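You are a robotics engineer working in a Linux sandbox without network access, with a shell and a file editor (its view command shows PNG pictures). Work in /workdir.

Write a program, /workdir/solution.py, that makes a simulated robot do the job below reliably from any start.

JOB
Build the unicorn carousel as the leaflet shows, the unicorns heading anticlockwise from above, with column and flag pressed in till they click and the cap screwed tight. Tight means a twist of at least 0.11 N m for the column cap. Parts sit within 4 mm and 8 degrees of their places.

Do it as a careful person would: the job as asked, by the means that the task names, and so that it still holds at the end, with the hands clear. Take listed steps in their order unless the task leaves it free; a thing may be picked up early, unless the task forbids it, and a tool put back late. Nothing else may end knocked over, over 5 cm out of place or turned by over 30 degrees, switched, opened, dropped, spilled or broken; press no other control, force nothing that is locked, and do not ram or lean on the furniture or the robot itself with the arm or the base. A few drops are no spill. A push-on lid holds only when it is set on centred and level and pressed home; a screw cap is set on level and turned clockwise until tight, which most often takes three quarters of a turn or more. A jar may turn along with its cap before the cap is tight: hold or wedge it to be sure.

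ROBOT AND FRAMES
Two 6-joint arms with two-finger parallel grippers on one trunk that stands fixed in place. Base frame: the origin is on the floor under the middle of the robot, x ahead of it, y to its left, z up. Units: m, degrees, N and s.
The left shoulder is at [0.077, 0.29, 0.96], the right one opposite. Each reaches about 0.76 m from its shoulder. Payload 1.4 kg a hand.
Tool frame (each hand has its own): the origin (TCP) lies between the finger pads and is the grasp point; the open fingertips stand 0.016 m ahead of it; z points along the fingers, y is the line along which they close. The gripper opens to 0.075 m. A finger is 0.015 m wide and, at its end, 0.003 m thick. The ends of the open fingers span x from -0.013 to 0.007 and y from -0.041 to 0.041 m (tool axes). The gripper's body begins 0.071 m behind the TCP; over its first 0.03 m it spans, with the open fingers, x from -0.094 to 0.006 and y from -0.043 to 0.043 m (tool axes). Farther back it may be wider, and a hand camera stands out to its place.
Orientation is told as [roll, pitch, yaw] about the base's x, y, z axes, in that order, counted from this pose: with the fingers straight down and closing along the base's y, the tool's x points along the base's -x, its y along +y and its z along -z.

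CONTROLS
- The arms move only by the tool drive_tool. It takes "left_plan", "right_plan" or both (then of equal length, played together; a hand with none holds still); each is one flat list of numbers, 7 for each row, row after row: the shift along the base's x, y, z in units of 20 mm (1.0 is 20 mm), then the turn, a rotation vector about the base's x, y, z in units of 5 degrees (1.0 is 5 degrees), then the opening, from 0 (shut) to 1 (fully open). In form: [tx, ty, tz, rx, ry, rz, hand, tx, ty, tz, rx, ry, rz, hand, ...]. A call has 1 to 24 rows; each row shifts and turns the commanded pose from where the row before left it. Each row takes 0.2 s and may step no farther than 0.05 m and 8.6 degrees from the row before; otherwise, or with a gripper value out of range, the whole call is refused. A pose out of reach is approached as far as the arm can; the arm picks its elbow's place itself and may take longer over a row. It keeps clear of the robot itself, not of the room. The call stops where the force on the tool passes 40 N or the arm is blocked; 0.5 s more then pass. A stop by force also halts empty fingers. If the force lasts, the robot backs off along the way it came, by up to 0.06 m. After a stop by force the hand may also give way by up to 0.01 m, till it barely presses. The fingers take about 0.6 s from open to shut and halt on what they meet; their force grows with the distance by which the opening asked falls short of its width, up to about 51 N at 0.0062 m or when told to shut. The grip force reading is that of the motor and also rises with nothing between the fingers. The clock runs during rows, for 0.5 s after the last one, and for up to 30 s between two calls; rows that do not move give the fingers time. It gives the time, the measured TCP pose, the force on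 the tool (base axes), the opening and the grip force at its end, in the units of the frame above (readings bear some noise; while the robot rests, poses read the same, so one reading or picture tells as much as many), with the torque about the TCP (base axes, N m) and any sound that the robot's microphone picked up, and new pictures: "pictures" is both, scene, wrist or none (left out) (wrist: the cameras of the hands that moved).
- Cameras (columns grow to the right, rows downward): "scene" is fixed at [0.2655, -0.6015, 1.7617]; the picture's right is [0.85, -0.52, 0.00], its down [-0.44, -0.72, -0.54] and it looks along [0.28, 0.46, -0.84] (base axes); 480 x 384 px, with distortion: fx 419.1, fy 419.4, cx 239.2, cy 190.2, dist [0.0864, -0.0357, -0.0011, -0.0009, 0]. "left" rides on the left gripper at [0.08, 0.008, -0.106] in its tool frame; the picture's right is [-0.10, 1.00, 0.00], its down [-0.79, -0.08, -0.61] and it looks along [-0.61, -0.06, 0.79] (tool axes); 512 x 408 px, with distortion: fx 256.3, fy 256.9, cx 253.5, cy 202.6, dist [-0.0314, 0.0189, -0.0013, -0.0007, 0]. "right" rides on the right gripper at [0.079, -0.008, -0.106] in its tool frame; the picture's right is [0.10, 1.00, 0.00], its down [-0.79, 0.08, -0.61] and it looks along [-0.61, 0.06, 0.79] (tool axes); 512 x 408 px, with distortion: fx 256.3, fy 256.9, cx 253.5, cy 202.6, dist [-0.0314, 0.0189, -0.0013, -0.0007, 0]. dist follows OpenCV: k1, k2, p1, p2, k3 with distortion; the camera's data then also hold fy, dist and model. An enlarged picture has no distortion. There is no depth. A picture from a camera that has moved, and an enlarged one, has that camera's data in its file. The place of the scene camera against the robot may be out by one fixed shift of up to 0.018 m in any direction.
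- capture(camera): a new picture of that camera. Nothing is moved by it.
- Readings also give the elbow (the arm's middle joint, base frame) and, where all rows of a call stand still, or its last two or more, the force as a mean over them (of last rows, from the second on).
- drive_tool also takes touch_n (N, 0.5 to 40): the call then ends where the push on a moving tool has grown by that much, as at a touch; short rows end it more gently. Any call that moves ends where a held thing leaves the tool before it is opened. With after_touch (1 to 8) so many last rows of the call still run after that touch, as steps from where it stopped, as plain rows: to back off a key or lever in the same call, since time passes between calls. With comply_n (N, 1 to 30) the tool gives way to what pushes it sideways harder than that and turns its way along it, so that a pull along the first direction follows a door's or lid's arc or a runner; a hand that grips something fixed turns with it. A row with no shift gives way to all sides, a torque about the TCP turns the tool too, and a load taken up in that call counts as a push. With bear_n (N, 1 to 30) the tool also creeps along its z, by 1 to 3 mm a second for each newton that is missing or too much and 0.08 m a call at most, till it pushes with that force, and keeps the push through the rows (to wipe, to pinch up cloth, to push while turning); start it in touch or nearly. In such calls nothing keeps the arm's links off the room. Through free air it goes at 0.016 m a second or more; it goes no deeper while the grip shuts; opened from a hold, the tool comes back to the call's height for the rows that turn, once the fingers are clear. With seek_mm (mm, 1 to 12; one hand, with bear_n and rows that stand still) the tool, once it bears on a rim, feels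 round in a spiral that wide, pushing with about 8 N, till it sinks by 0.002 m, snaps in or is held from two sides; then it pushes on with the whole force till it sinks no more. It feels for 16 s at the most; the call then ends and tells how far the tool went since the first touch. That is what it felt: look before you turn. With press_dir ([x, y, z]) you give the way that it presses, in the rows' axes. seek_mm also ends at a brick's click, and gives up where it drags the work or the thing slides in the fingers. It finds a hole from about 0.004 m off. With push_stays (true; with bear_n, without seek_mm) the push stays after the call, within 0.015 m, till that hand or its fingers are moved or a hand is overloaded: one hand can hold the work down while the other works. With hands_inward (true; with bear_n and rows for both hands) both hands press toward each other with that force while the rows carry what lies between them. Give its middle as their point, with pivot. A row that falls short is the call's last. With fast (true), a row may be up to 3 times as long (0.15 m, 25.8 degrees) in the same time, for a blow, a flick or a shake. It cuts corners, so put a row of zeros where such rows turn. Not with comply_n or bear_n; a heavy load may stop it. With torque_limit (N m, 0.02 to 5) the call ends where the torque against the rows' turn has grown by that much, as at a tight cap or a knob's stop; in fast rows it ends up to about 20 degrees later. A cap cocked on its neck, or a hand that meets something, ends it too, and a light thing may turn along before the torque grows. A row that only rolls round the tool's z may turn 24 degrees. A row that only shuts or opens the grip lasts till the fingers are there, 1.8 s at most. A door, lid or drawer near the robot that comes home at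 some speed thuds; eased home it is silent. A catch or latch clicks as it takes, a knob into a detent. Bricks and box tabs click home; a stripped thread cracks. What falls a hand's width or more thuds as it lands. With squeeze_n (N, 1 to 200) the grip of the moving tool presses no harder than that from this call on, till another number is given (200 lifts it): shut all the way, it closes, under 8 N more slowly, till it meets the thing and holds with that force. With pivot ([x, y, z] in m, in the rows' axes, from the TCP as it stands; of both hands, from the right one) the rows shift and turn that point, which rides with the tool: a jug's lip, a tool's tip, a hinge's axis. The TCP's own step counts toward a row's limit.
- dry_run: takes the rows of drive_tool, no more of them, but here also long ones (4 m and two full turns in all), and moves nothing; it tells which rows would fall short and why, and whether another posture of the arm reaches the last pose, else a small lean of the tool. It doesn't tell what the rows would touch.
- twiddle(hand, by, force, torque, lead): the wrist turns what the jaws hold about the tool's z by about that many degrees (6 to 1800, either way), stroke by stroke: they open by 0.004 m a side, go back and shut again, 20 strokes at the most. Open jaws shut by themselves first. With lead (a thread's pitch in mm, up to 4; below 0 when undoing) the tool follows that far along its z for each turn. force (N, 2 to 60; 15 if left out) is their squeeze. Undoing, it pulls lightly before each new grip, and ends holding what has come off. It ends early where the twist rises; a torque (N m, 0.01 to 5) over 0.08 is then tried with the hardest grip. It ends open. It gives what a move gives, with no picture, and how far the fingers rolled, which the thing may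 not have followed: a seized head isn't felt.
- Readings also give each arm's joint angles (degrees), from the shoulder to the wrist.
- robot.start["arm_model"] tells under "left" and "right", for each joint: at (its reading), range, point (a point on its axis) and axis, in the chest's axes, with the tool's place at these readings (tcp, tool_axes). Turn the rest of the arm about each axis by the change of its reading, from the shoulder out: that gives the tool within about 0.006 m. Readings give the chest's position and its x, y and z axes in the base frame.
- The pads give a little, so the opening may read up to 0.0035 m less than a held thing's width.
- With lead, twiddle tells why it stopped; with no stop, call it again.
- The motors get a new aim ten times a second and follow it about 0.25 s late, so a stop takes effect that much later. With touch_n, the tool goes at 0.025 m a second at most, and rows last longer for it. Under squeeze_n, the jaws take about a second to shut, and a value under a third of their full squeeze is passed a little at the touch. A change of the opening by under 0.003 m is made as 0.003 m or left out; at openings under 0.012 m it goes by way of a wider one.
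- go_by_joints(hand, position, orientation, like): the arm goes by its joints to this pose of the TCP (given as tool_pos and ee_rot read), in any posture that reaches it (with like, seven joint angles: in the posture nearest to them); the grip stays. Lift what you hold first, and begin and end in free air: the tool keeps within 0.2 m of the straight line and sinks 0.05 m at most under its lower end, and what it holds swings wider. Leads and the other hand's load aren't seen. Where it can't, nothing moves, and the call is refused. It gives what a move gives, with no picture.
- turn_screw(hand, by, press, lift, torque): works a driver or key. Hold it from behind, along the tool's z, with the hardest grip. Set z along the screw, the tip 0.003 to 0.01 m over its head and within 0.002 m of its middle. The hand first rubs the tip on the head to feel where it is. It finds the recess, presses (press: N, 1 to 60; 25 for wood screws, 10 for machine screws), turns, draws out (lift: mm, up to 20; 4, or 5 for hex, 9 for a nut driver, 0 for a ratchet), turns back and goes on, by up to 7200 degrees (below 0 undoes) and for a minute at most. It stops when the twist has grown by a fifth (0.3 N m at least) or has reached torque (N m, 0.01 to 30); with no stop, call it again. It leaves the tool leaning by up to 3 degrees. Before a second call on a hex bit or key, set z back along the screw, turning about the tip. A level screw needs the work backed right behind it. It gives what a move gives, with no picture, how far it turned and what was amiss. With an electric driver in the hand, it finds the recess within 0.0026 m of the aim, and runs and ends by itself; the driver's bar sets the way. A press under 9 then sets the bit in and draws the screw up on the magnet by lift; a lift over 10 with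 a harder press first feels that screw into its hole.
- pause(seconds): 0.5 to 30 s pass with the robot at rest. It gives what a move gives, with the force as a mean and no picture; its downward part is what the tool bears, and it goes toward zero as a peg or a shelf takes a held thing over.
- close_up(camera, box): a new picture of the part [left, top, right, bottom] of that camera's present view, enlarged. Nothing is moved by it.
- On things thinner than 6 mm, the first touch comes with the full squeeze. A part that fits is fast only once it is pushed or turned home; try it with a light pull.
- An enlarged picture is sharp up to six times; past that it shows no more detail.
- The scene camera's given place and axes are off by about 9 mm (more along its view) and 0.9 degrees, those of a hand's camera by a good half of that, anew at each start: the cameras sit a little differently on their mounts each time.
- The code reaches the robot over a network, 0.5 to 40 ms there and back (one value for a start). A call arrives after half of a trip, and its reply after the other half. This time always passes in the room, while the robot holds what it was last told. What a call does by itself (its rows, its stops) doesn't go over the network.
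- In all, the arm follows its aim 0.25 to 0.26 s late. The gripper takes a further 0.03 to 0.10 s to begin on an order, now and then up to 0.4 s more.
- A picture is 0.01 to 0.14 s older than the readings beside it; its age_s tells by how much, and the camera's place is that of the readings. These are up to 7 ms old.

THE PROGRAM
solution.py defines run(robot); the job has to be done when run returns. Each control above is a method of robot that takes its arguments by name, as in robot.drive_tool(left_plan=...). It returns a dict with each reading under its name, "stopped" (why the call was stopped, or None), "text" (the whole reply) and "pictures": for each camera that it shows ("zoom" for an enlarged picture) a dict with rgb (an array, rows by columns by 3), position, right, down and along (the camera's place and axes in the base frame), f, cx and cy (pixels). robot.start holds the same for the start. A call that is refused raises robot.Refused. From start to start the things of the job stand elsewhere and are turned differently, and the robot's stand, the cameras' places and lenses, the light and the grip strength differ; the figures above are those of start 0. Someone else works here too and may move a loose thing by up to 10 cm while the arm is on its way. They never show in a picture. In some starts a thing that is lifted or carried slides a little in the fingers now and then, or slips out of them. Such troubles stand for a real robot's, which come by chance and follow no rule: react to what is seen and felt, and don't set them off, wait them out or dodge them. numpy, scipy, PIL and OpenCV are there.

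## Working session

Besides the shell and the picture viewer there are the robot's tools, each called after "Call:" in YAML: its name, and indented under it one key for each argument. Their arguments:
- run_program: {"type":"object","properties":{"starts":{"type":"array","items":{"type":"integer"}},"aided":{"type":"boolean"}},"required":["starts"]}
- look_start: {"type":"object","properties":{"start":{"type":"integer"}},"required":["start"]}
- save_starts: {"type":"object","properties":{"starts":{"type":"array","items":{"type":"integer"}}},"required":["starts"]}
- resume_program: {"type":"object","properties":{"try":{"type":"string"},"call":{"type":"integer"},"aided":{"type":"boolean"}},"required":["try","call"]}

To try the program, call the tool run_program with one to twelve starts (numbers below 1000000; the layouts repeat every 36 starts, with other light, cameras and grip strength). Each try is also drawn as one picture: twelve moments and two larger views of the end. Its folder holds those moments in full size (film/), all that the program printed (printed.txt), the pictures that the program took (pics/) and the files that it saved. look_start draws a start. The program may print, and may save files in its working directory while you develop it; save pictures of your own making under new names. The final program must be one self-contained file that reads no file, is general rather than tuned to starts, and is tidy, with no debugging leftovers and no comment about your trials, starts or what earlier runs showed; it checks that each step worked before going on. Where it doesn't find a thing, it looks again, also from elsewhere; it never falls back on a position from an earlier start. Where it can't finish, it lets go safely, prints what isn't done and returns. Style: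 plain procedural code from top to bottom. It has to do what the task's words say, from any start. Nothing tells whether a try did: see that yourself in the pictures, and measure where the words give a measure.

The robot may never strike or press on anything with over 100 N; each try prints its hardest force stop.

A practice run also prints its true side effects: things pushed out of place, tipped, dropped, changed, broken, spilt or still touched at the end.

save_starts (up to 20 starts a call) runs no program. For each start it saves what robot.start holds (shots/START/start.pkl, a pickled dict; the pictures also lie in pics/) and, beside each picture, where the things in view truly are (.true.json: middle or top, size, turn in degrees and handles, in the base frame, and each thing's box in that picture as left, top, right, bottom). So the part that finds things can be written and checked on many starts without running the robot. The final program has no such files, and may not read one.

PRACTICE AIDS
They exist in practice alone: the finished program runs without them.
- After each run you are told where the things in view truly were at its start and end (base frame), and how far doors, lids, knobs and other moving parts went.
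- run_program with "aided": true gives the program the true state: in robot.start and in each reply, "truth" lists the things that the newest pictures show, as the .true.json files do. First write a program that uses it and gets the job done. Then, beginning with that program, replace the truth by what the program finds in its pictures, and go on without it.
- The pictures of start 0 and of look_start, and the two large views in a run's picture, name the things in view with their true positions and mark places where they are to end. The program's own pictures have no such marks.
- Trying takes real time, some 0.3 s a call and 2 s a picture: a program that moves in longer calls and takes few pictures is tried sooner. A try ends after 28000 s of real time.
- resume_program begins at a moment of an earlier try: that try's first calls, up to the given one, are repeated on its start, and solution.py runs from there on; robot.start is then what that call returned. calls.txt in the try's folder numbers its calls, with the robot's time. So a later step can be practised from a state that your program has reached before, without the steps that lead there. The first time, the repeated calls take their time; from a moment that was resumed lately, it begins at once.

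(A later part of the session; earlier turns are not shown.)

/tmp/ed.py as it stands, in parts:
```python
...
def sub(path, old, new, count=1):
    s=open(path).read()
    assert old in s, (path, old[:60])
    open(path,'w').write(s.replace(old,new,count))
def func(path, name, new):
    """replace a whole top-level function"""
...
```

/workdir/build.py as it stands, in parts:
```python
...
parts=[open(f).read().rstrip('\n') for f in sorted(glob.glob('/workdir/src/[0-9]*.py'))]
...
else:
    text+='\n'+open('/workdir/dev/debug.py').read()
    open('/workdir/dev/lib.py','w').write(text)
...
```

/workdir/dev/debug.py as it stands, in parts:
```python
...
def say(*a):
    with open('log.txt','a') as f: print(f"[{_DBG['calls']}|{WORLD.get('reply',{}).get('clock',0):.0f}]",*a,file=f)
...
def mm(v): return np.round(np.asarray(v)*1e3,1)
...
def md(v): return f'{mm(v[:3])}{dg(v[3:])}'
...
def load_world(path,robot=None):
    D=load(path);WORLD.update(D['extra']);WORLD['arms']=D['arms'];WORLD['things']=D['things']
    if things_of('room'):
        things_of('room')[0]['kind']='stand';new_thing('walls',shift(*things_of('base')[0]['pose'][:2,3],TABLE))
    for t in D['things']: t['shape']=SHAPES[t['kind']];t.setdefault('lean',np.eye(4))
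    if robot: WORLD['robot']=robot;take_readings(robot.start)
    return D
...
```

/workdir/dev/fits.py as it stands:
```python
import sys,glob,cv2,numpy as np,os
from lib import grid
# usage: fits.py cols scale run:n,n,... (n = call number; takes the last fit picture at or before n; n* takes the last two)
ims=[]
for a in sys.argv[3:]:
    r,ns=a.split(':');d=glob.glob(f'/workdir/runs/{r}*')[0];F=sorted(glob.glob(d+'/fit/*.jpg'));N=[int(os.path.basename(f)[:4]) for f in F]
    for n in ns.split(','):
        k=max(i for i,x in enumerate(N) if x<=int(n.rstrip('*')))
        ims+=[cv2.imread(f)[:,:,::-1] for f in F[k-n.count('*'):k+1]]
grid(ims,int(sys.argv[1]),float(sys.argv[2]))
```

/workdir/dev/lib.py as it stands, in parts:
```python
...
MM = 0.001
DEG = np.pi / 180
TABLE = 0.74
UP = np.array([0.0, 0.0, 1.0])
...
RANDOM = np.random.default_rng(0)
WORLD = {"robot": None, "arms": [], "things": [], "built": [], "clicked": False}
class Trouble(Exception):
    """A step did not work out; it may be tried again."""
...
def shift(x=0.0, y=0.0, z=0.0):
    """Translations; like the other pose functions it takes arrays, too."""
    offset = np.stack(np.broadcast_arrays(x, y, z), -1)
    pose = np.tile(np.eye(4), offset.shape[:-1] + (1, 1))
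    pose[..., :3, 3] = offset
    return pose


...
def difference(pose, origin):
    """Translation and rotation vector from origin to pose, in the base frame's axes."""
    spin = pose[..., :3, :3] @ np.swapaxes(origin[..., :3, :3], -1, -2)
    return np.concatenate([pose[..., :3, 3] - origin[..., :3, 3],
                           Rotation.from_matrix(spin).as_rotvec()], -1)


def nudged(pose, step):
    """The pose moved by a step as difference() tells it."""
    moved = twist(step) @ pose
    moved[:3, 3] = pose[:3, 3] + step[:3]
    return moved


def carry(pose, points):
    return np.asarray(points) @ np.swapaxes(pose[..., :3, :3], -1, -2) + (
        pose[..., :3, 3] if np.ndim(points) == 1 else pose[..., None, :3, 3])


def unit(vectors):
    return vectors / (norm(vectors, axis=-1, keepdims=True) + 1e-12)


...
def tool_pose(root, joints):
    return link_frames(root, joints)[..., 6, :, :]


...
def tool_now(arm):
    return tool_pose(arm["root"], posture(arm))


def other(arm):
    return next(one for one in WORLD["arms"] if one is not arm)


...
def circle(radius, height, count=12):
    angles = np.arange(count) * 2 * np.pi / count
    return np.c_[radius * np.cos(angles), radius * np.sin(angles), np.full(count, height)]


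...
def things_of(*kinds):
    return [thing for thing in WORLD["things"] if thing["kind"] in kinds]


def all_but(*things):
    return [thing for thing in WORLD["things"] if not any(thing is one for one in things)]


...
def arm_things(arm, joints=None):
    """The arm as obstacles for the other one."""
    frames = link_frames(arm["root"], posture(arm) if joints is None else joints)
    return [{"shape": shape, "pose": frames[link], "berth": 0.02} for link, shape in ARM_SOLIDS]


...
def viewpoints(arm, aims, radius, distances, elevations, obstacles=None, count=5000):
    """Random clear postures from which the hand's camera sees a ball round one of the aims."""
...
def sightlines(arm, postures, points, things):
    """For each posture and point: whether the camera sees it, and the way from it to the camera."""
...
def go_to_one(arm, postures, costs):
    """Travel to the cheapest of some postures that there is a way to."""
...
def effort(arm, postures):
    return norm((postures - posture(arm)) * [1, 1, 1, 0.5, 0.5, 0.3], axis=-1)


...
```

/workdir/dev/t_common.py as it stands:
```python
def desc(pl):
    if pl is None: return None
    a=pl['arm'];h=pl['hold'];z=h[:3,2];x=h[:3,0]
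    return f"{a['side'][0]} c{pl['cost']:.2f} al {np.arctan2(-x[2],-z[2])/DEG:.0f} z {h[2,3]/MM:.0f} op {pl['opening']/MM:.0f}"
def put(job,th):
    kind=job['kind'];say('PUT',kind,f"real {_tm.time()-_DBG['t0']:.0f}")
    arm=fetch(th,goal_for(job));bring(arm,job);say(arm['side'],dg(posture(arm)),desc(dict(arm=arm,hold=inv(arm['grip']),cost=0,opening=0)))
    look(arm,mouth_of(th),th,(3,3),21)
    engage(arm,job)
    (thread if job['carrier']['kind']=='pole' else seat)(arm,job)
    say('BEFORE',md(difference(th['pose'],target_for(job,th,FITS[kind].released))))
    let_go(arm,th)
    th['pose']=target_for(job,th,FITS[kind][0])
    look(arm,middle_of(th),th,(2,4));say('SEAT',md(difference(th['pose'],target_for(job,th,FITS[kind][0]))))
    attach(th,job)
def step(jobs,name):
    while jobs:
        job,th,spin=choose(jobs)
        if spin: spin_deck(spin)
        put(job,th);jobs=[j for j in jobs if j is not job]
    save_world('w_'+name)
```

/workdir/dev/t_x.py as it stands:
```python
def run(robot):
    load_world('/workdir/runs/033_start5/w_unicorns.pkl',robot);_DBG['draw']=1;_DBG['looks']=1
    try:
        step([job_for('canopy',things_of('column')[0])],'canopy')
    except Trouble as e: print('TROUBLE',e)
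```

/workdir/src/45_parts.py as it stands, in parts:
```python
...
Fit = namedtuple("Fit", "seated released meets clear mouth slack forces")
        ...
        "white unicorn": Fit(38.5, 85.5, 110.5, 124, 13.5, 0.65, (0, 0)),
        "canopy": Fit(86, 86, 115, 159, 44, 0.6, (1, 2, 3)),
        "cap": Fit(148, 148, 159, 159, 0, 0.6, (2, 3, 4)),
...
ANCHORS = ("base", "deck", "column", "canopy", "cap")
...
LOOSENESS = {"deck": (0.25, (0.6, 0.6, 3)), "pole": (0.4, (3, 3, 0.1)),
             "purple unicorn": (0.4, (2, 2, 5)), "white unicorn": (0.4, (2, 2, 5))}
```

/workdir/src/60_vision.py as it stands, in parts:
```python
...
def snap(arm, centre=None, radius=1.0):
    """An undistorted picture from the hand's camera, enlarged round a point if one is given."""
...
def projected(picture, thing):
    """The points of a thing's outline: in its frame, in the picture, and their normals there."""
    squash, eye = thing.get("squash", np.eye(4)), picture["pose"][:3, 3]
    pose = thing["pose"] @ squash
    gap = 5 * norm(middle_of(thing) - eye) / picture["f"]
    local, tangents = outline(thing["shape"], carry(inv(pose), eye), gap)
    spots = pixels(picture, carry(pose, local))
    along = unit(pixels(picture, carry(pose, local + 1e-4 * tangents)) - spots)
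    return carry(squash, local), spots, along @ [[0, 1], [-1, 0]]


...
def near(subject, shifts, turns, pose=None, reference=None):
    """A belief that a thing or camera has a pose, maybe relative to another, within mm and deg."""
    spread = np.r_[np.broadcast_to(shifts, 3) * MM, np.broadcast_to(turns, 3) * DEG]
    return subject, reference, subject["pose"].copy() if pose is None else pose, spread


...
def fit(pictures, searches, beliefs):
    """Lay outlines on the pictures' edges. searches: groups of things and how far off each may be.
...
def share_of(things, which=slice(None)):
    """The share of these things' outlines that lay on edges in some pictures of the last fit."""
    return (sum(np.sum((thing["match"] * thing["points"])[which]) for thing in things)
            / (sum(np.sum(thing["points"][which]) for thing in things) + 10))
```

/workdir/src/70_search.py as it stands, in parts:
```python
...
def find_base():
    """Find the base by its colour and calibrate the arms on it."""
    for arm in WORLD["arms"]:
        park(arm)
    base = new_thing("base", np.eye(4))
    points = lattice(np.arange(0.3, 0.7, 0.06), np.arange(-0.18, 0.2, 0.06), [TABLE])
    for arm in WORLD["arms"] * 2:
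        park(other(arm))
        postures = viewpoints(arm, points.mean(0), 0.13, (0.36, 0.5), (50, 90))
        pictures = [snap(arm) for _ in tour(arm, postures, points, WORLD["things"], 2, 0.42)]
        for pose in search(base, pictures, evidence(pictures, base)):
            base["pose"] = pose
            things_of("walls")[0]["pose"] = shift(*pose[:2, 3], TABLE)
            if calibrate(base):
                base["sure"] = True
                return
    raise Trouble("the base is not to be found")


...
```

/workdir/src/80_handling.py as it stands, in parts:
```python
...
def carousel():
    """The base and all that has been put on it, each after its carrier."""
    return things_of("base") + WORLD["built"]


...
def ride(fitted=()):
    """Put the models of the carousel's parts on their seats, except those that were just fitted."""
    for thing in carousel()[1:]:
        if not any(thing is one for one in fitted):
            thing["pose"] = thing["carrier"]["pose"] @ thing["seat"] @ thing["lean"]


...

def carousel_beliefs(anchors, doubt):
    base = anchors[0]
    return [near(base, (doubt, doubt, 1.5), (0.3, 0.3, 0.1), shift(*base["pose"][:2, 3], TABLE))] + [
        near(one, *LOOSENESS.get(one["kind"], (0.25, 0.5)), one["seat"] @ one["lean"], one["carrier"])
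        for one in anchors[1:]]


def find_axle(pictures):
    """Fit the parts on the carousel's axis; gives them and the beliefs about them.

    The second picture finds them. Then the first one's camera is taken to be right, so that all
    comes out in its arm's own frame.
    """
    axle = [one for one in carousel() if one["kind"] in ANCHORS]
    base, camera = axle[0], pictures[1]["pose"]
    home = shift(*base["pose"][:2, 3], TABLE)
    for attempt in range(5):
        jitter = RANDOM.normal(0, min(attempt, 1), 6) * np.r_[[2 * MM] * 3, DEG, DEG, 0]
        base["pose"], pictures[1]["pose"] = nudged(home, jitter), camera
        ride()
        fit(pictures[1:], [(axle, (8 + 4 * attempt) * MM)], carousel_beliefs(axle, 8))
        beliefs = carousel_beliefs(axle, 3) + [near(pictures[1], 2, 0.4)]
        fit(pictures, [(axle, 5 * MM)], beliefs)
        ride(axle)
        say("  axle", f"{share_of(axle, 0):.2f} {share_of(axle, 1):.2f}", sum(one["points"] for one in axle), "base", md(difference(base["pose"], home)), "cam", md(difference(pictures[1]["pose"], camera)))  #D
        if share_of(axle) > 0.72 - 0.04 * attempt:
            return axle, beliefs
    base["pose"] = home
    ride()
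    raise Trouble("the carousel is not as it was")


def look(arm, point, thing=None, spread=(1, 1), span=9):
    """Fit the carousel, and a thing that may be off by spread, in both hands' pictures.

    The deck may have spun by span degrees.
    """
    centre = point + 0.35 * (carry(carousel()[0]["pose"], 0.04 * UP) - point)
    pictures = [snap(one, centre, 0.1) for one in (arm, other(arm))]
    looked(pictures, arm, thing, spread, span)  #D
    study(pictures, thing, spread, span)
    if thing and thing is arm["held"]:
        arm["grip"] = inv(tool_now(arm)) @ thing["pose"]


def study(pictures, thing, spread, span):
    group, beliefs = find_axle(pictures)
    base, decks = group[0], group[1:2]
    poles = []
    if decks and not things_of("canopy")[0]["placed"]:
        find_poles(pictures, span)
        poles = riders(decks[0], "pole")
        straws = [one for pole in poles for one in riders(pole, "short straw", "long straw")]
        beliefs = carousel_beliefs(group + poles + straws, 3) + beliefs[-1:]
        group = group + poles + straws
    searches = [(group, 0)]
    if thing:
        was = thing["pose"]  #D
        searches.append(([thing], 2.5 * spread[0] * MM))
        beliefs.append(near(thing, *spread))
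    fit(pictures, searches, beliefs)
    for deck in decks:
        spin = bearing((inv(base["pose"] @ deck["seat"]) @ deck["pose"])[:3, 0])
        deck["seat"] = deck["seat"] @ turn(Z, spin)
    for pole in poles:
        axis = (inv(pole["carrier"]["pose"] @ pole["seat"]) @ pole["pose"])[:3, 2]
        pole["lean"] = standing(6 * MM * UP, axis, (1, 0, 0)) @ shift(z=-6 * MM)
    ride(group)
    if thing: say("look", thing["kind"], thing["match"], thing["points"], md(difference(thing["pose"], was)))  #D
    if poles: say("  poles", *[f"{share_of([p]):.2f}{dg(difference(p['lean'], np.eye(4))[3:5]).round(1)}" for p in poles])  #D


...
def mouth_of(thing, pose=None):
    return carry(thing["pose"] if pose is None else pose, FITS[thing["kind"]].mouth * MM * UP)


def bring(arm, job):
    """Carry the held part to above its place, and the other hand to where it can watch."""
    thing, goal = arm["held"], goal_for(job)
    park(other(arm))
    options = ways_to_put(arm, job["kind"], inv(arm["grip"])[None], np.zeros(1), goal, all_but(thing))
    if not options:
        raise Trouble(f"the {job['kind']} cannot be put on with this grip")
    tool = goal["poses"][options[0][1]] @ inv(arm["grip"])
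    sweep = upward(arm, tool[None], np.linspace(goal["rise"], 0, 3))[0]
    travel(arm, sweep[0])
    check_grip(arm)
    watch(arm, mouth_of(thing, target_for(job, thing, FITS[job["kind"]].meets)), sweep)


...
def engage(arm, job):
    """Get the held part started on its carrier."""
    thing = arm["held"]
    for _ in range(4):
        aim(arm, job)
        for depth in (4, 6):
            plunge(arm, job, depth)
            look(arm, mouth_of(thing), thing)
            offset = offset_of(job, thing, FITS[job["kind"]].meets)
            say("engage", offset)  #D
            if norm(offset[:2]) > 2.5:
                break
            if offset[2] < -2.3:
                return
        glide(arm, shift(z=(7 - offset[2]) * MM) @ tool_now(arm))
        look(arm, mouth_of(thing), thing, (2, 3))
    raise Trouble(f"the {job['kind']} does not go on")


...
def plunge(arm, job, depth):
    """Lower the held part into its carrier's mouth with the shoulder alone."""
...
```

```bash
cd /workdir && ./lg "" "poles\|gap"; ls runs/038*/fit
```

```text
[0|1615] choose canopy inf 0.0
[0|1615] PUT canopy real 1
[4|1628] take canopy left share 0.86 [ 1.   0.2 -1.2][-0.12  0.37 -0.02]
[5|1630]   at [-0.3 -3.2  0.1][ 0.17  0.37 -0.59]
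[7|1635]   settled [ 0.5 -1.5  0.9][-0.08 -0.09 -0.24]
[8|1638]   width 30.1 1.6 [ 0.6 -0.6  1.1][-0.08 -0.13 -0.14]
[9|1640]   lifted [ 1.9 -1.   1. ][-0.13 -0.65 -0.15] [-0.42 -0.71 -1.98  0.76 -0.65 -0.13] [ 0.5   1.   -3.5  -0.04 -0.1  -0.01]
[11|1648] watch seen 1.00 1.00 across 0.99 [ -78.6 -224.2  138.4]
[11|1648] left [-38.23   7.57 110.63  -7.05   1.38  -0.28] l c0.00 al 68 z 59 op 0
[13|1648]   axle 0.00 0.79 [  0 195] base [-0.8  0.9  0.5][-0.07  0.04  0.  ] cam [-0.   0.  -0.8][ 0.   -0.03  0.  ]
[13|1648] look canopy [0.76 0.74] [173 255] [ 2.7 -2.  -1.9][0.2  0.53 1.81]
[13|1648] aim 0 [ -0.9  -0.3 -60.7][-0.16  0.14 -0.01]
[15|1655]   settled [-0.5 -0.  -1.3][-0.2  -0.12  0.34]
[17|1655]   axle 0.00 0.74 [  0 114] base [-1.8  6.5  0. ][-0.    0.02  0.  ] cam [-0.  -0.  -0.1][-0.   -0.03  0.01]
[17|1655] look canopy [0.76 0.87] [171 243] [ 0.7 -0.7  0.3][0.12 0.08 0.09]
[17|1655] aim 1 [-1.1 -2.  -2.8][ 0.1  -0.35 -0.  ]
[22|1667]   settled [-0.3  0.5 -2.1][-0.51  0.29  1.61]
[24|1667]   axle 0.00 0.67 [  0 110] base [-1.9  7.6 -0. ][-0.    0.02  0.  ] cam [-0.  -0.   0.1][ 0.01 -0.03  0.01]
[24|1667]   axle 0.00 0.69 [  0 109] base [-2.6  6.5  0.5][-0.03  0.02 -0.  ] cam [ 0.1  0.1 -0.8][-0.05 -0.    0.02]
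[24|1667] look canopy [0.75 0.46] [169 240] [-0.5  0.7  0.2][0.79 0.57 0.43]
[24|1667] aim 2 [ 0.4  3.9 -2.1][-1.44 -0.09  0.01]
[29|1679]   settled [-1.2  1.1 -1.7][-1.15 -0.62 -1.6 ]
[31|1679]   axle 0.00 0.73 [  0 115] base [-2.   5.  -0.1][-0.    0.03  0.  ] cam [-0.1 -0.1  0.2][ 0.01 -0.04  0.01]
[31|1679] look canopy [0.7  0.62] [168 238] [0.4 0.1 0. ][ 0.1  -0.35  0.71]
[31|1679] aim 3 [-1.3 -0.7 -1.6][-1.17 -0.23  0.  ]
[36|1691]   settled [-0.4  0.1 -1.3][-0.4  -1.13 -0.6 ]
[38|1691]   axle 0.00 0.78 [  0 111] base [-2.2  5.7  0.3][-0.02  0.07 -0.  ] cam [-0.1  0.1 -0.5][-0.03 -0.07  0.02]
[38|1691] look canopy [0.75 0.56] [169 239] [0.7 0.4 0.3][ 0.43 -0.8   0.68]
[38|1691] aim 4 [-1.3 -0.4 -1.9][-0.72 -0.47 -0.  ]
[43|1703]   settled [-0.4 -0.3 -1.3][-0.63 -0.89 -0.02]
[45|1703]   axle 0.00 0.69 [  0 118] base [-1.8  6.   0.1][-0.01  0.04  0.  ] cam [-0.1  0.  -0.2][-0.01 -0.05  0.01]
[45|1703]   axle 0.00 0.67 [  0 132] base [-2.1  5.7  0.3][0.   0.04 0.  ] cam [-0.   0.1 -0.4][-0.05 -0.05  0.01]
[45|1703]   axle 0.00 0.73 [  0 101] base [-2.2  5.8  0.1][-0.   -0.02 -0.  ] cam [ 0.  -0.  -0.2][-0.03  0.04 -0.  ]
[45|1703] look canopy [0.7 0.6] [171 238] [1.3 0.8 0.3][ 0.87 -1.07  0.56]
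[46|1706] plunge 3.1 [-0.01  0.17  0.   -0.11  0.15  0.41] [-3.7   2.3   3.4   0.04  0.05  0.08]
[48|1706]   axle 0.00 0.65 [  0 117] base [-1.8  6.5  0.2][ 0.    0.06 -0.  ] cam [-0.1  0.1 -0.4][-0.03 -0.08  0.02]
[48|1706]   axle 0.00 0.65 [  0 125] base [-2.2  6.   0.5][-0.01  0.05  0.  ] cam [ 0.   0.2 -0.8][-0.05 -0.06  0.01]
[48|1706]   axle 0.00 0.64 [  0 108] base [-2.   6.5  0.1][-0.   -0.01  0.  ] cam [ 0.   0.  -0.1][-0.01  0.02 -0.02]
[48|1706] look canopy [0.76 0.34] [167 239] [0.8 0.8 0.5][ 1.17 -0.6  -0.34]
[48|1706] engage [-1.23  1.24  3.55]
[49|1710] plunge 3.0 [ 0.    0.24  0.   -0.38  0.03  0.  ] [-3.8   1.8   3.4   0.06  0.04  0.03]
[51|1710]   axle 0.00 0.77 [  0 114] base [-1.8  3.4  0.3][0.   0.05 0.  ] cam [-0.1  0.1 -0.5][-0.06 -0.05  0.01]
[51|1710] look canopy [0.69 0.33] [171 239] [0.9 1.6 0.6][ 1.61 -0.75 -0.63]
[51|1710] engage [-2.23  1.19  3.26]
[54|1712]   axle 0.00 0.76 [  0 117] base [-2.   3.7  0.4][-0.03  0.02 -0.  ] cam [ 0.   0.1 -0.8][-0.04  0.   -0.  ]
[54|1712] look canopy [0.7  0.32] [172 229] [ 1.7 -1.8 -0.2][-0.95 -1.72 -3.75]
[54|1712] aim 0 [ 0.8  3.7 -0.9][-4.47  2.83  0.  ]
[59|1724]   settled [-0.3  0.5  0.3][-1.28 -0.72 -4.9 ]
[61|1724]   axle 0.00 0.75 [  0 112] base [-2.6  2.9  0.2][-0.    0.03  0.  ] cam [-0.   0.1 -0.3][-0.02 -0.03  0.01]
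[61|1724] look canopy [0.56 0.36] [179 232] [ 2.7  0.4 -0.2][-0.66 -2.06 -0.25]
[61|1724] aim 1 [-1.7  0.8  0.1][-0.34  1.69 -0.02]
[66|1736]   settled [ 1.7 -1.   2.8][-0.5   0.32 -0.35]
[68|1736]   axle 0.00 0.72 [  0 117] base [-1.1 -0.2  0.2][0.01 0.01 0.  ] cam [ 0.   0.1 -0.3][-0.05 -0.01  0.  ]
[68|1736]   spin found -3 [72. 69. 65. 49.]
[68|1736] look canopy [0.44 0.2 ] [177 228] [-1.  -0.2  1.1][-0.45 -0.57 -0.04]
[68|1736] aim 2 [-0.6 -2.5  1.3][ 0.24  0.89 -0.01]
[73|1748]   settled [-0.  -0.4  0.1][1.01 0.62 0.12]
[75|1748]   axle 0.00 0.65 [  0 126] base [1.8 0.2 0.4][ 0.02  0.01 -0.  ] cam [ 0.1  0.2 -0.7][-0.09  0.01  0.  ]
[75|1748]   axle 0.00 0.67 [  0 146] base [1.9 0.3 0.4][ 0.02  0.01 -0.  ] cam [ 0.   0.2 -0.6][-0.1   0.01  0.01]
[75|1748]   axle 0.00 0.67 [  0 122] base [1.8 0.2 0.4][ 0.01  0.01 -0.  ] cam [ 0.1  0.2 -0.7][-0.09  0.01  0.  ]
[75|1748] look canopy [0.38 0.23] [178 219] [-0.7  0.1  0.5][-0.08 -0.17  0.05]
[75|1748] aim 3 [ 2.6 -2.6 -0.8][ 1.03  0.75 -0.  ]
[77|1754]   settled [-0.6  0.2 -0.2][0.22 0.42 0.49]
[79|1754]   axle 0.00 0.71 [  0 129] base [0.4 2.3 0.4][ 0.05  0.04 -0.  ] cam [ 0.   0.3 -0.6][-0.12 -0.04  0.01]
[79|1754]   axle 0.00 0.74 [  0 117] base [0.4 2.5 0.2][ 0.05  0.04 -0.  ] cam [-0.   0.2 -0.4][-0.09 -0.04  0.01]
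[79|1754]   spin found -5 [61. 61. 60. 41.]
[79|1754] look canopy [0.4  0.21] [178 223] [-0.7  0.6  0.8][-0.39  0.26 -0.06]
[79|1754] aim 4 [-1.3  0.1 -0.8][ 0.86 -0.18  0.  ]
[84|1766]   settled [-0.7  0.5 -0.8][0.36 0.09 0.75]
[86|1766]   axle 0.00 0.80 [  0 113] base [ 0.7  1.  -0.1][ 0.07  0.02 -0.  ] cam [-0.   0.1  0.2][-0.06 -0.04  0.01]
[86|1766]   spin found -2 [63. 62. 60. 38.]
[86|1766] look canopy [0.37 0.2 ] [176 215] [-0.8  0.4 -0. ][ 0.03  0.44 -0.09]
[87|1769] plunge 0.3 [ 0.    0.35 -0.03  0.24 -0.05 -0.11] [-3.6   3.8   1.8   0.06 -0.07 -0.01]
[89|1769]   axle 0.00 0.70 [  0 116] base [-0.3  1.7 -0.3][ 0.08  0.05 -0.  ] cam [-0.2  0.   0.6][-0.05 -0.08  0.02]
[89|1769]   axle 0.00 0.68 [  0 119] base [-0.1  2.  -0.4][ 0.07  0.05 -0.  ] cam [-0.2 -0.   0.8][-0.02 -0.08  0.02]
[89|1769] look canopy [0.38 0.21] [180 211] [-1.6 -0.2  1.6][-0.52 -0.14  0.17]
[89|1769] engage [3.2 0.3 1.7]
[92|1772]   axle 0.00 0.72 [  0 110] base [ 0.6  1.4 -0. ][ 0.03 -0.02  0.  ] cam [0.  0.  0.1][-0.03  0.03 -0.  ]
[92|1772]   axle 0.00 0.72 [  0 107] base [0.2 0.9 0.2][ 0.03 -0.02  0.  ] cam [ 0.1  0.2 -0.4][-0.07  0.04 -0.01]
[92|1772]   spin found -3 [62. 58. 54. 45.]
[92|1772] look canopy [0.44 0.23] [179 210] [-1.3 -0.4 -0.8][-0.41  0.7   1.06]
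[92|1772] aim 0 [ 5.4 -3.5  1.1][ 0.06 -2.61 -0.04]
[95|1780]   settled [ 0.5 -0.3 -0.7][-0.37 -0.23  0.06]
[97|1780]   axle 0.00 0.73 [  0 125] base [ 1.   2.4 -0.4][0.05 0.02 0.  ] cam [-0.1 -0.1  0.7][ 0.01 -0.04  0.01]
[97|1780] look canopy [0.37 0.21] [175 214] [-1.2  0.4 -0.3][-0.24  0.73 -0.17]
[97|1780] aim 1 [ 2.1 -0.3 -0.5][ 0.24 -0.6  -0.01]
[99|1785]   settled [ 0.3 -0.1 -0.2][-0.17  0.09  0.29]
[101|1785]   axle 0.00 0.69 [  0 133] base [ 1.9  1.3 -0.5][ 0.03  0.09 -0.  ] cam [-0.3 -0.2  0.9][ 0.04 -0.15  0.03]
[101|1785]   axle 0.00 0.68 [  0 133] base [ 1.9  1.3 -0.6][ 0.05  0.09 -0.  ] cam [-0.3 -0.2  1.1][ 0.03 -0.16  0.07]
[101|1785]   axle 0.00 0.68 [  0 137] base [ 2.   1.5 -0.7][ 0.05  0.09 -0.  ] cam [-0.3 -0.2  1.2][ 0.04 -0.15  0.07]
[101|1785]   spin found 5 [56. 55. 54. 30.]
[101|1785] look canopy [0.45 0.21] [174 217] [-0.9  0.2 -0.3][-0.31  0.54 -0.2 ]
[101|1785] aim 2 [ 0.9 -0.3  0.2][ 0.19 -0.2  -0.01]
[102|1788] plunge 1.0 [ 0.    0.16 -0.02  0.    0.   -0.  ] [-4.2   4.6   2.8  -0.01  0.01 -0.02]
[104|1788]   axle 0.00 0.64 [  0 131] base [ 2.5  1.4 -0.8][ 0.04  0.07 -0.  ] cam [-0.4 -0.4  1.4][ 0.05 -0.12  0.04]
[104|1788]   axle 0.00 0.64 [  0 142] base [ 2.6  1.4 -0.7][0.05 0.07 0.  ] cam [-0.3 -0.2  1.3][ 0.06 -0.13  0.03]
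[104|1788]   axle 0.00 0.72 [  0 110] base [ 2.2  0.7 -0.4][ 0.07  0.07 -0.  ] cam [-0.2  0.   0.7][-0.02 -0.12  0.03]
[104|1788] look canopy [0.47 0.21] [174 218] [-0.6  0.1 -0. ][-0.1   0.17 -0.16]
[104|1788] engage [1.13 0.74 2.  ]
[105|1792] plunge 1.6 [ 0.    0.15 -0.07 -0.1  -0.02  0.  ] [-3.8   4.6   2.8  -0.01  0.01 -0.04]
[107|1792]   axle 0.00 0.70 [  0 128] base [ 3.1  1.2 -0.7][ 0.07  0.11 -0.  ] cam [-0.4 -0.2  1.3][ 0.02 -0.17  0.07]
[107|1792]   axle 0.00 0.64 [  0 137] base [ 3.   0.9 -0.7][ 0.09  0.11 -0.  ] cam [-0.3 -0.2  1.2][-0.02 -0.18  0.08]
[107|1792]   axle 0.00 0.65 [  0 126] base [ 3.1  1.1 -0.7][ 0.07  0.11 -0.  ] cam [-0.4 -0.2  1.2][ 0.02 -0.18  0.05]
[107|1792] look canopy [0.48 0.2 ] [174 205] [-0.6  0.2 -0.1][-0.18  0.04 -0.12]
[107|1792] engage [ 2.83  5.16 -0.02]
[110|1795]   axle 0.00 0.76 [ 0 95] base [-3.  -2.  -0.1][0.06 0.01 0.  ] cam [-0.   0.1  0.1][-0.06 -0.02  0.01]
[110|1795]   spin found 2 [61. 55. 54. 33.]
[110|1795] look canopy [0.44 0.19] [176 211] [ 0.9 -0.3  0.2][-0.43 -0.63  0.03]
[110|1795] aim 0 [ 3.3 -4.  -0.1][-0.33 -1.17 -0.01]
[112|1800]   settled [-0.4 -0.1  0. ][ 0.04 -0.02  0.71]
[114|1800]   axle 0.00 0.64 [  0 128] base [ 2.7  3.7 -0.9][ 0.07  0.12 -0.  ] cam [-0.4 -0.3  1.6][ 0.05 -0.19  0.05]
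[114|1800]   axle 0.00 0.62 [  0 139] base [ 2.7  3.9 -1. ][ 0.07  0.1  -0.  ] cam [-0.4 -0.4  1.8][ 0.07 -0.18  0.07]
[114|1800]   axle 0.00 0.68 [  0 104] base [ 2.3  2.9 -0.6][0.1  0.12 0.  ] cam [-0.4 -0.1  1.1][-0.03 -0.19  0.05]
[114|1800] look canopy [0.42 0.17] [176 218] [-0.3  1.  -0.2][-0.41  0.52 -0.3 ]
[114|1800] aim 1 [ 1.5 -3.1 -0.3][ 1.09 -0.05 -0.01]
[118|1811]   settled [-0.5  0.5 -0.1][0.85 0.97 1.41]
[120|1811]   axle 0.00 0.58 [  0 127] base [ 2.4  2.1 -0.5][0.09 0.15 0.  ] cam [-0.4 -0.1  0.9][-0.04 -0.22  0.05]
[120|1811]   axle 0.00 0.50 [  0 137] base [-2.8 -2.4  1.6][-0.07 -0.06 -0.  ] cam [ 0.4  0.7 -2.8][-0.15  0.16 -0.02]
[120|1811]   axle 0.00 0.59 [  0 110] base [ 2.5  2.2 -0.5][0.1  0.17 0.  ] cam [-0.4 -0.1  0.9][-0.05 -0.26  0.06]
[120|1811]   axle 0.00 0.51 [  0 126] base [-3.  -2.3  1.3][-0.05 -0.11 -0.  ] cam [ 0.3  0.5 -2.3][-0.13  0.22 -0.02]
[120|1811]   axle 0.00 0.50 [  0 130] base [-3.  -2.6  1.5][-0.06 -0.08  0.  ] cam [ 0.4  0.7 -2.7][-0.15  0.17 -0.03]
0004.jpg
0012.jpg
0013.jpg
0016.jpg
0017.jpg
0023.jpg
0024.jpg
0030.jpg
0031.jpg
0037.jpg
0038.jpg
0044.jpg
0045.jpg
0047.jpg
0048.jpg
0050.jpg
0051.jpg
0053.jpg
0054.jpg
0060.jpg
0061.jpg
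0067.jpg
0068.jpg
0074.jpg
0075.jpg
0078.jpg
0079.jpg
0085.jpg
0086.jpg
0088.jpg
0089.jpg
0091.jpg
0092.jpg
0096.jpg
0097.jpg
0100.jpg
0101.jpg
0103.jpg
0104.jpg
0106.jpg
0107.jpg
0109.jpg
0110.jpg
0113.jpg
0114.jpg
0119.jpg
0120.jpg
```

```bash
cd /workdir && ./py fits.py 3 0.9 038:13,17,24,48,51,12 | tail -1
```

```text
(no output)
```

View /tmp/a.png

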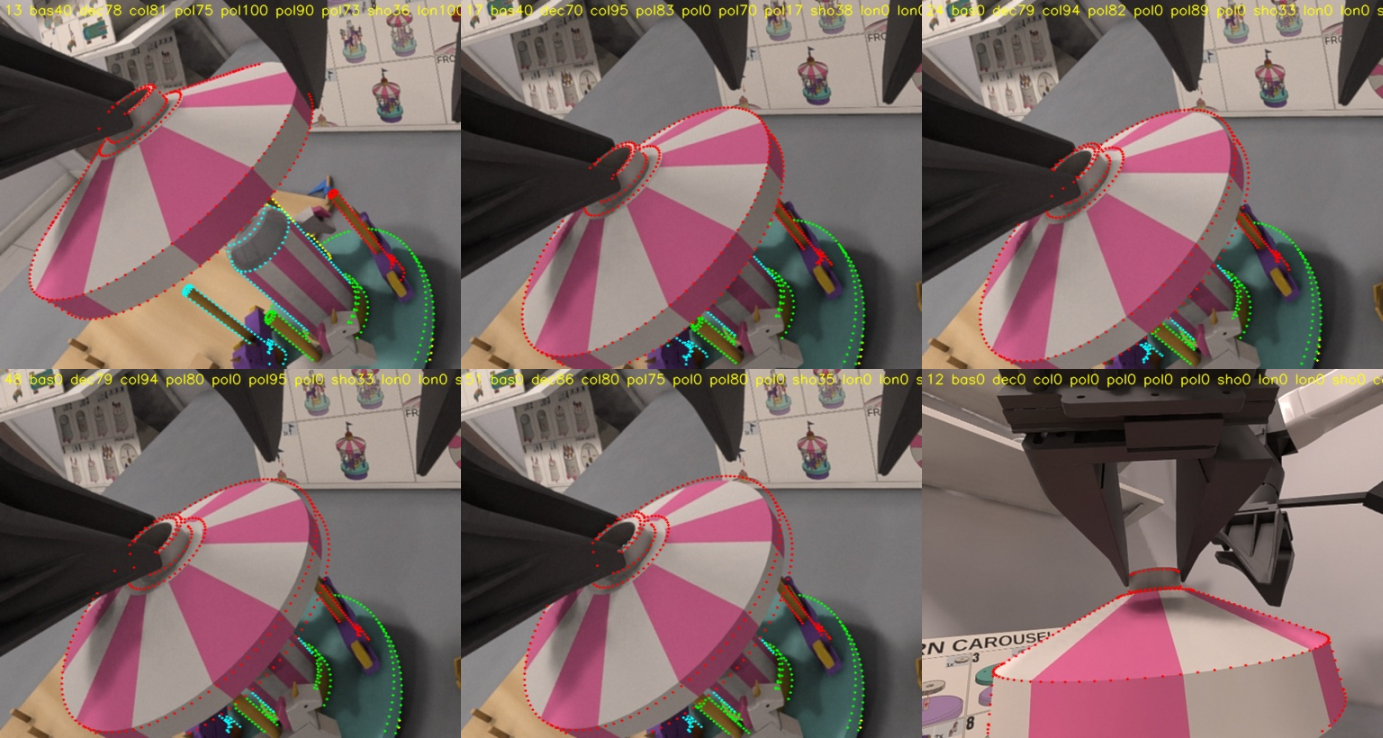

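```bash
cd /workdir && python3 - <<'E'
import sys;sys.path.insert(0,'dev')
from ed import *
func('src/80_handling.py','watch','''
def scene_for(thing, point):
    """The middle and radius of what has to be seen while a part's mouth is at a point."""
    base = carousel()[0]["pose"]
    if thing and thing["kind"] == "canopy":
        return carry(base, 0.11 * UP), 0.14
    if things_of("canopy")[0]["placed"]:
        return carry(base, 0.195 * UP), 0.075
    return point + 0.35 * (carry(base, 0.04 * UP) - point), 0.1


def watch(arm, thing, point, sweep):
    """Bring the other hand's camera to where it sees a point from another side than this one's.

    The canopy hides its place, so it is watched from low down, with all of the carousel.
    """
    watcher, (centre, radius) = other(arm), scene_for(thing, point)
    obstacles = WORLD["things"] + [one for joints in [*sweep, None] for one in arm_things(arm, joints)]
    around = np.vstack([carry(one["pose"], one["shape"]["corners"]) for one in carousel() + [thing]])
    around = RANDOM.choice(around[norm(around - centre, axis=1) < max(radius, 0.09)], 40)
    if thing["kind"] == "canopy":
        point, elevation, aims = centre, 0.2, [(0.09, (0.25, 0.45), (0, 30))] * 2
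    else:
        elevation, aims = 0.5, [(size, (0.17, 0.38), (10, 65)) for size in (0.04, 0.07)]
    postures = np.vstack([viewpoints(watcher, point, *one, obstacles) for one in aims])
    blinds = [] if thing["kind"] == "canopy" else all_but(thing)
    mouth = sightlines(watcher, postures, point + circle(0.008, 0.002, 8), blinds)[0].mean(1)
    rest = sightlines(watcher, postures, around, [])[0].mean(1)
    ways = carry(tool_pose(watcher["root"], postures), watcher["mount"][:3, 3]) - point
    own = unit(carry(tool_now(arm), arm["mount"][:3, 3]) - point)
    across = norm(np.cross(unit(ways), own), axis=1)
    costs = (-3 * mouth - 4 * rest - 2.5 * across + 3 * norm(ways, axis=1)
             + 1.5 * abs(unit(ways)[:, 2] - elevation) + 0.1 * effort(watcher, postures))
    i = go_to_one(watcher, postures, costs)
    say("watch", f"seen {mouth[i]:.2f} {rest[i]:.2f} across {across[i]:.2f}", mm(ways[i]))  #D
''')
func('src/80_handling.py','carousel_beliefs','''
def carousel_beliefs(parts, home, doubt):
    """That the base is within doubt mm of its home and that the other parts are on their seats."""
    return [near(parts[0], (doubt, doubt, 1.5), (0.3, 0.3, 0.1), home)] + [
        near(one, *LOOSENESS.get(one["kind"], (0.25, 0.5)), one["seat"] @ one["lean"], one["carrier"])
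        for one in parts[1:]]
''')
func('src/80_handling.py','find_axle','''
def find_axle(pictures):
    """Fit the parts on the carousel's axis and give them.

    The second picture finds them. Then the first one's camera is taken to be right, so that all
    comes out in its arm's own frame.
    """
    axle = [one for one in carousel() if one["kind"] in ANCHORS]
    base, camera, home = axle[0], pictures[1]["pose"], axle[0]["home"]
    for attempt in range(5):
        jitter = RANDOM.normal(0, min(attempt, 1), 6) * np.r_[[2 * MM] * 3, DEG, DEG, 0]
        base["pose"], pictures[1]["pose"] = nudged(home, jitter), camera
        ride()
        fit(pictures[1:], [(axle, (8 + 4 * attempt) * MM)], carousel_beliefs(axle, home, 3 + 2 * attempt))
        fit(pictures, [(axle, 5 * MM)],
            carousel_beliefs(axle, home, 1 + attempt) + [near(pictures[1], 2, 0.4)])
        ride(axle)
        say("  axle", f"{share_of(axle, 0):.2f} {share_of(axle, 1):.2f}", sum(one["points"] for one in axle), "base", md(difference(base["pose"], home)), "cam", md(difference(pictures[1]["pose"], camera)))  #D
        if share_of(axle) > 0.7 - 0.04 * attempt:
            if attempt > 1 or share_of(axle[:2], 0) > 0.5:
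                base["home"] = shift(*base["pose"][:2, 3], TABLE)
            pictures[1]["prior"] = camera
            return axle
    base["pose"] = home
    ride()
    raise Trouble("the carousel is not as it was")
''')
sub('src/80_handling.py','''            pictures[1]["prior"] = camera
''','')
sub('src/80_handling.py','''    centre = point + 0.35 * (carry(carousel()[0]["pose"], 0.04 * UP) - point)
    pictures = [snap(one, centre, 0.1) for one in (arm, other(arm))]''','''    pictures = [snap(one, *scene_for(thing, point)) for one in (arm, other(arm))]''')
sub('src/80_handling.py','''    group, beliefs = find_axle(pictures)
    base, decks = group[0], group[1:2]
    poles = []
''','''    camera = near(pictures[1], 2, 0.4)
    group = find_axle(pictures)
    base, decks = group[0], group[1:2]
    poles = []
''')
sub('src/80_handling.py','''        beliefs = carousel_beliefs(group + poles + straws, 3) + beliefs[-1:]
        group = group + poles + straws
    searches = [(group, 0)]''','''        group = group + poles + straws
    searches, beliefs = [(group, 0)], carousel_beliefs(group, base["home"], 1) + [camera]''')
sub('src/80_handling.py','''    watch(arm, mouth_of(thing, target''','''    watch(arm, thing, mouth_of(thing, target''')
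sub('src/70_search.py','''                base["sure"] = True
''','''                base.update(sure=True, home=base["pose"])
''')
sub('src/45_parts.py','"canopy": Fit(86, 86, 115, 159, 44, 0.6, (1, 2, 3))','"canopy": Fit(86, 86, 115, 159, 44, 0.9, (0.5, 1, 2))')
sub('dev/debug.py',"t.setdefault('lean',np.eye(4))","t.setdefault('lean',np.eye(4));t.setdefault('squash',np.eye(4))\n    things_of('base')[0].setdefault('home',shift(*things_of('base')[0]['pose'][:2,3],TABLE))")
sub('src/80_handling.py','''            plunge(arm, job, depth)
            look(arm, mouth_of(thing), thing)''','''            plunge(arm, job, depth)
            look(arm, mouth_of(thing), thing, (1, 2))''')
sub('src/60_vision.py','thing.get("squash", np.eye(4)), picture','thing.get("squash", np.eye(4)), picture')
E
cat dev/t_common.py dev/t_x.py > /tmp/t.py; ./build.py /tmp/t.py
```

```text
(no output)
```

Call:
resume_program:
  try: "033_start5"
  call: 839

```text
start 5: the program ran to its end; ended at 1807 s after 126 calls; force stops 0; side effects: merry canopy is still touched; picture: runs/039_start5/film.png
truly, at the start (base frame, m): carousel base middle [0.47, -0.022, 0.763], turned -72.0 degrees; bearing disc middle [0.449, -0.552, 0.745], turned 178.0 degrees; carousel deck middle [0.598, -0.414, 0.764], turned 131.0 degrees; carousel pole middle [0.427, -0.277, 0.811], turned -90.0 degrees; long straw middle [0.625, -0.027, 0.76], turned -78.0 degrees; foam unicorn middle [0.382, 0.332, 0.779], turned 175.0 degrees; carousel pole middle [0.427, -0.327, 0.811], turned -90.0 degrees; short straw middle [0.625, -0.132, 0.749], turned 160.0 degrees; foam unicorn middle [0.377, 0.282, 0.779], turned 175.0 degrees; carousel pole middle [0.427, -0.377, 0.811], turned -90.0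 degrees; long straw middle [0.437, -0.454, 0.769], turned 39.0 degrees; foam unicorn middle [0.372, 0.232, 0.779], turned 175.0 degrees; carousel pole middle [0.427, -0.427, 0.811], turned -90.0 degrees; short straw middle [0.401, -0.173, 0.749], turned -17.0 degrees; foam unicorn middle [0.367, 0.182, 0.779], turned 175.0 degrees; striped canopy middle [0.582, 0.334, 0.774], turned -23.0 degrees
truly, at the end (base frame, m): carousel base middle [0.47, -0.023, 0.763], turned -72.0 degrees; carousel deck middle [0.471, -0.023, 0.789], turned -136.0 degrees; carousel pole middle [0.515, -0.066, 0.834], turned 62.0 degrees; long straw middle [0.433, -0.064, 0.81], turned 112.0 degrees; foam unicorn middle [0.513, 0.015, 0.844], turned 137.0 degrees; carousel pole middle [0.514, 0.014, 0.838], turned 119.0 degrees; short straw middle [0.434, 0.015, 0.803], turned 85.0 degrees; foam unicorn middle [0.436, 0.011, 0.828], turned -135.0 degrees; carousel pole middle [0.436, -0.066, 0.839], turned 77.0 degrees; long straw middle [0.512, 0.015, 0.808], turned 176.0 degrees; foam unicorn middle [0.438, -0.067, 0.845], turned -46.0 degrees; carousel pole middle [0.44, 0.01, 0.842], turned -151.0 degrees; short straw middle [0.511, -0.063, 0.794], turned 123.0 degrees; foam unicorn middle [0.514, -0.064, 0.819], turned 47.0 degrees; striped canopy middle [0.483, -0.032, 0.936], turned -87.0 degrees; roof crown middle [0.516, -0.146, 0.752], turned -143.0 degrees
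TROUBLE the carousel is not as it was
```

```bash
cd /workdir && ./lg "" "poles\|gap\|settled" 130 | head -50
```

```text
[0|1615] choose canopy inf 0.0
[0|1615] PUT canopy real 1
[4|1628] take canopy left share 0.86 [ 0.8 -0.  -1.2][-0.11  0.32 -0.01]
[6|1632]   at [-1.6 -2.2 -1.4][ 0.21  0.1  -0.37]
[9|1639]   width 30.1 1.7 [0.2 0.  0.7][ 0.19 -0.59 -0.14]
[10|1641]   lifted [ 2.4 -0.6  1.7][ 0.09 -0.45 -0.07] [-0.48 -0.81 -1.81  0.82 -0.46 -0.81] [-0.8   1.2  -4.3   0.04 -0.06 -0.03]
[12|1650] watch seen 1.00 1.00 across 0.99 [-126.2 -326.2   61.4]
[12|1650] left [-38.05   7.82 110.5   -6.66   1.74  -0.29] l c0.00 al 68 z 59 op 0
[14|1650]   axle 0.00 0.81 [  0 291] base [0.  0.2 0.3][-0.06  0.04  0.  ] cam [-0.2 -0.7 -0.6][-0.11  0.   -0.03]
[14|1650] look canopy [0.52 0.87] [169  95] [ 0.9 -0.6 -2.2][ 0.85  0.38 -0.91]
[14|1650] aim 0 [ -3.1   2.6 -59.8][-0.75 -0.68 -0.01]
[22|1665]   axle 0.00 0.84 [  0 259] base [ 0.  -0.   0.5][ 0.01  0.   -0.  ] cam [-0.1  0.  -0.8][-0.2   0.08  0.03]
[22|1665] look canopy [0.68 0.71] [169 184] [ 2.  -0.6  0.6][ 0.25  0.17 -0.21]
[22|1665] aim 1 [ 0.4 -1.  -2.3][ 0.27  0.24 -0.  ]
[29|1677]   axle 0.00 0.82 [  0 261] base [ 0.  -0.1  0.5][-0.01  0.01 -0.  ] cam [-0.1  0.2 -0.9][-0.15  0.07  0.06]
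[29|1677] look canopy [0.74 0.55] [171 148] [1.1 0.2 0.1][ 1.02 -0.83 -0.02]
[29|1677] aim 2 [-1.7  1.3 -1.4][-0.9   0.12 -0.01]
[36|1689]   axle 0.00 0.83 [  0 264] base [ 0.1 -0.   0.4][-0.01 -0.03 -0.  ] cam [-0.2  0.1 -0.7][-0.12  0.14  0.07]
[36|1689] look canopy [0.49 0.5 ] [175 153] [ 2.9 -1.7 -0.5][-0.83 -2.16 -0.34]
[36|1689] aim 3 [-2.4  2.   0.3][ 0.47  1.86 -0.02]
[39|1692]   axle 0.00 0.83 [  0 260] base [-0.  -0.1  0.6][-0.09 -0.12  0.  ] cam [ 0.2  0.3 -1.1][-0.06  0.3  -0.01]
[39|1692] look canopy [0.57 0.5 ] [181 195] [ 1.9 -0.9  0.3][-1.82 -2.34 -0.27]
[39|1692] aim 4 [-2.4  0.6 -0.3][2.11 2.47 0.01]
[42|1696]   axle 0.00 0.83 [  0 260] base [-0.  -0.1  0.6][-0.1  -0.15  0.  ] cam [ 0.1  0.2 -1.1][-0.03  0.36 -0.03]
[42|1696] look canopy [0.47 0.23] [183 192] [-0.3 -0.8  0.4][-1.02 -0.68 -0.06]
[43|1698] plunge 0.4 [-0.02  0.47 -0.3   0.28  0.    0.22] [-4.2   3.1   1.5   0.03  0.07  0.02]
[45|1698]   axle 0.00 0.80 [  0 271] base [ 0.  -0.1  0.3][ 0.05 -0.01 -0.  ] cam [-0.1  0.3 -0.6][-0.18  0.09  0.07]
[45|1698] look canopy [0.4  0.28] [180 184] [-1.4 -0.9  0.7][-0.24  1.31  0.1 ]
[45|1698] engage [ 3.76  2.01 -0.51]
[48|1701]   axle 0.00 0.79 [  0 260] base [-0.  -0.2  0.5][ 0.01 -0.04 -0.  ] cam [ 0.1  0.6 -0.9][-0.14  0.14  0.05]
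[48|1701] look canopy [0.38 0.32] [184 183] [-1.5 -0.5  0.5][ 0.93  0.26 -0.77]
[48|1701] aim 0 [ 6.9  0.1 -4.3][-0.49 -0.69 -0.  ]
[52|1706]   axle 0.00 0.76 [  0 281] base [ 0.1 -0.2  0.6][0.03 0.14 0.  ] cam [-0.2  0.9 -1.1][-0.2  -0.13  0.09]
[52|1706]   spin found -2 [77. 77. 71. 42.]
[52|1706] look canopy [0.32 0.25] [183 189] [-0.5 -0.1  0.1][-0.27  0.15 -0.08]
[52|1706] aim 1 [ 5.5 -0.2  2.2][ 0.23  0.9  -0.02]
[59|1718]   axle 0.00 0.76 [  0 283] base [-0.  -0.3  0.5][ 0.1   0.09 -0.  ] cam [ 0.   1.3 -0.9][-0.23 -0.08  0.12]
[59|1718] look canopy [0.3  0.23] [184 193] [-1.2  1.1  0.2][-0.19  0.63 -0.16]
[59|1718] aim 2 [3.8 0.6 1.6][-0.95  0.2   0.01]
[63|1723]   axle 0.00 0.45 [  0 264] base [0.2 0.2 1.1][-0.15  0.17 -0.  ] cam [-1. -1. -2.][-0.28 -0.01  0.14]
[63|1723]   axle 0.00 0.57 [  0 270] base [0.8 0.3 1.2][-0.13  0.29  0.  ] cam [-0.8 -0.3 -2.2][-0.29 -0.23  0.15]
[63|1723]   axle 0.00 0.48 [  0 261] base [1.7 1.  1.1][-0.04  0.29  0.  ] cam [-0.8 -0.4 -2. ][-0.44 -0.25  0.14]
[63|1723]   axle 0.00 0.57 [  0 297] base [1.8 0.5 1.3][-0.15  0.29  0.  ] cam [-0.5 -0.1 -2.3][-0.27 -0.26  0.06]
[63|1723]   axle 0.00 0.54 [  0 271] base [2.4 0.7 1. ][0.01 0.25 0.  ] cam [-0.4 -0.1 -1.8][-0.42 -0.23  0.04]
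[63|1723]   spin found -2 [89. 89. 84. 43.]
[63|1723] look canopy [0.32 0.25] [180 190] [ 0.2 -0.3 -0.1][-0.25  0.71  0.08]
[63|1723] aim 3 [ 1.5 -3.3  0.7][ 1.91 -0.77 -0.05]
[67|1730]   axle 0.00 0.83 [  0 279] base [-0.2 -0.4  0.4][0.1  0.02 0.  ] cam [ 0.8  1.4 -0.8][-0.19 -0.05 -0.08]
[67|1730]   spin found -3 [84. 83. 79. 45.]
[67|1730] look canopy [0.68 0.57] [181 188] [ 1.7 -1.4  0.5][-3.26 -0.57 -0.18]
```

```bash
cd /workdir && ./py fits.py 3 0.9 039:14,22,29,36,13,28 | tail -1
```

```text
(no output)
```

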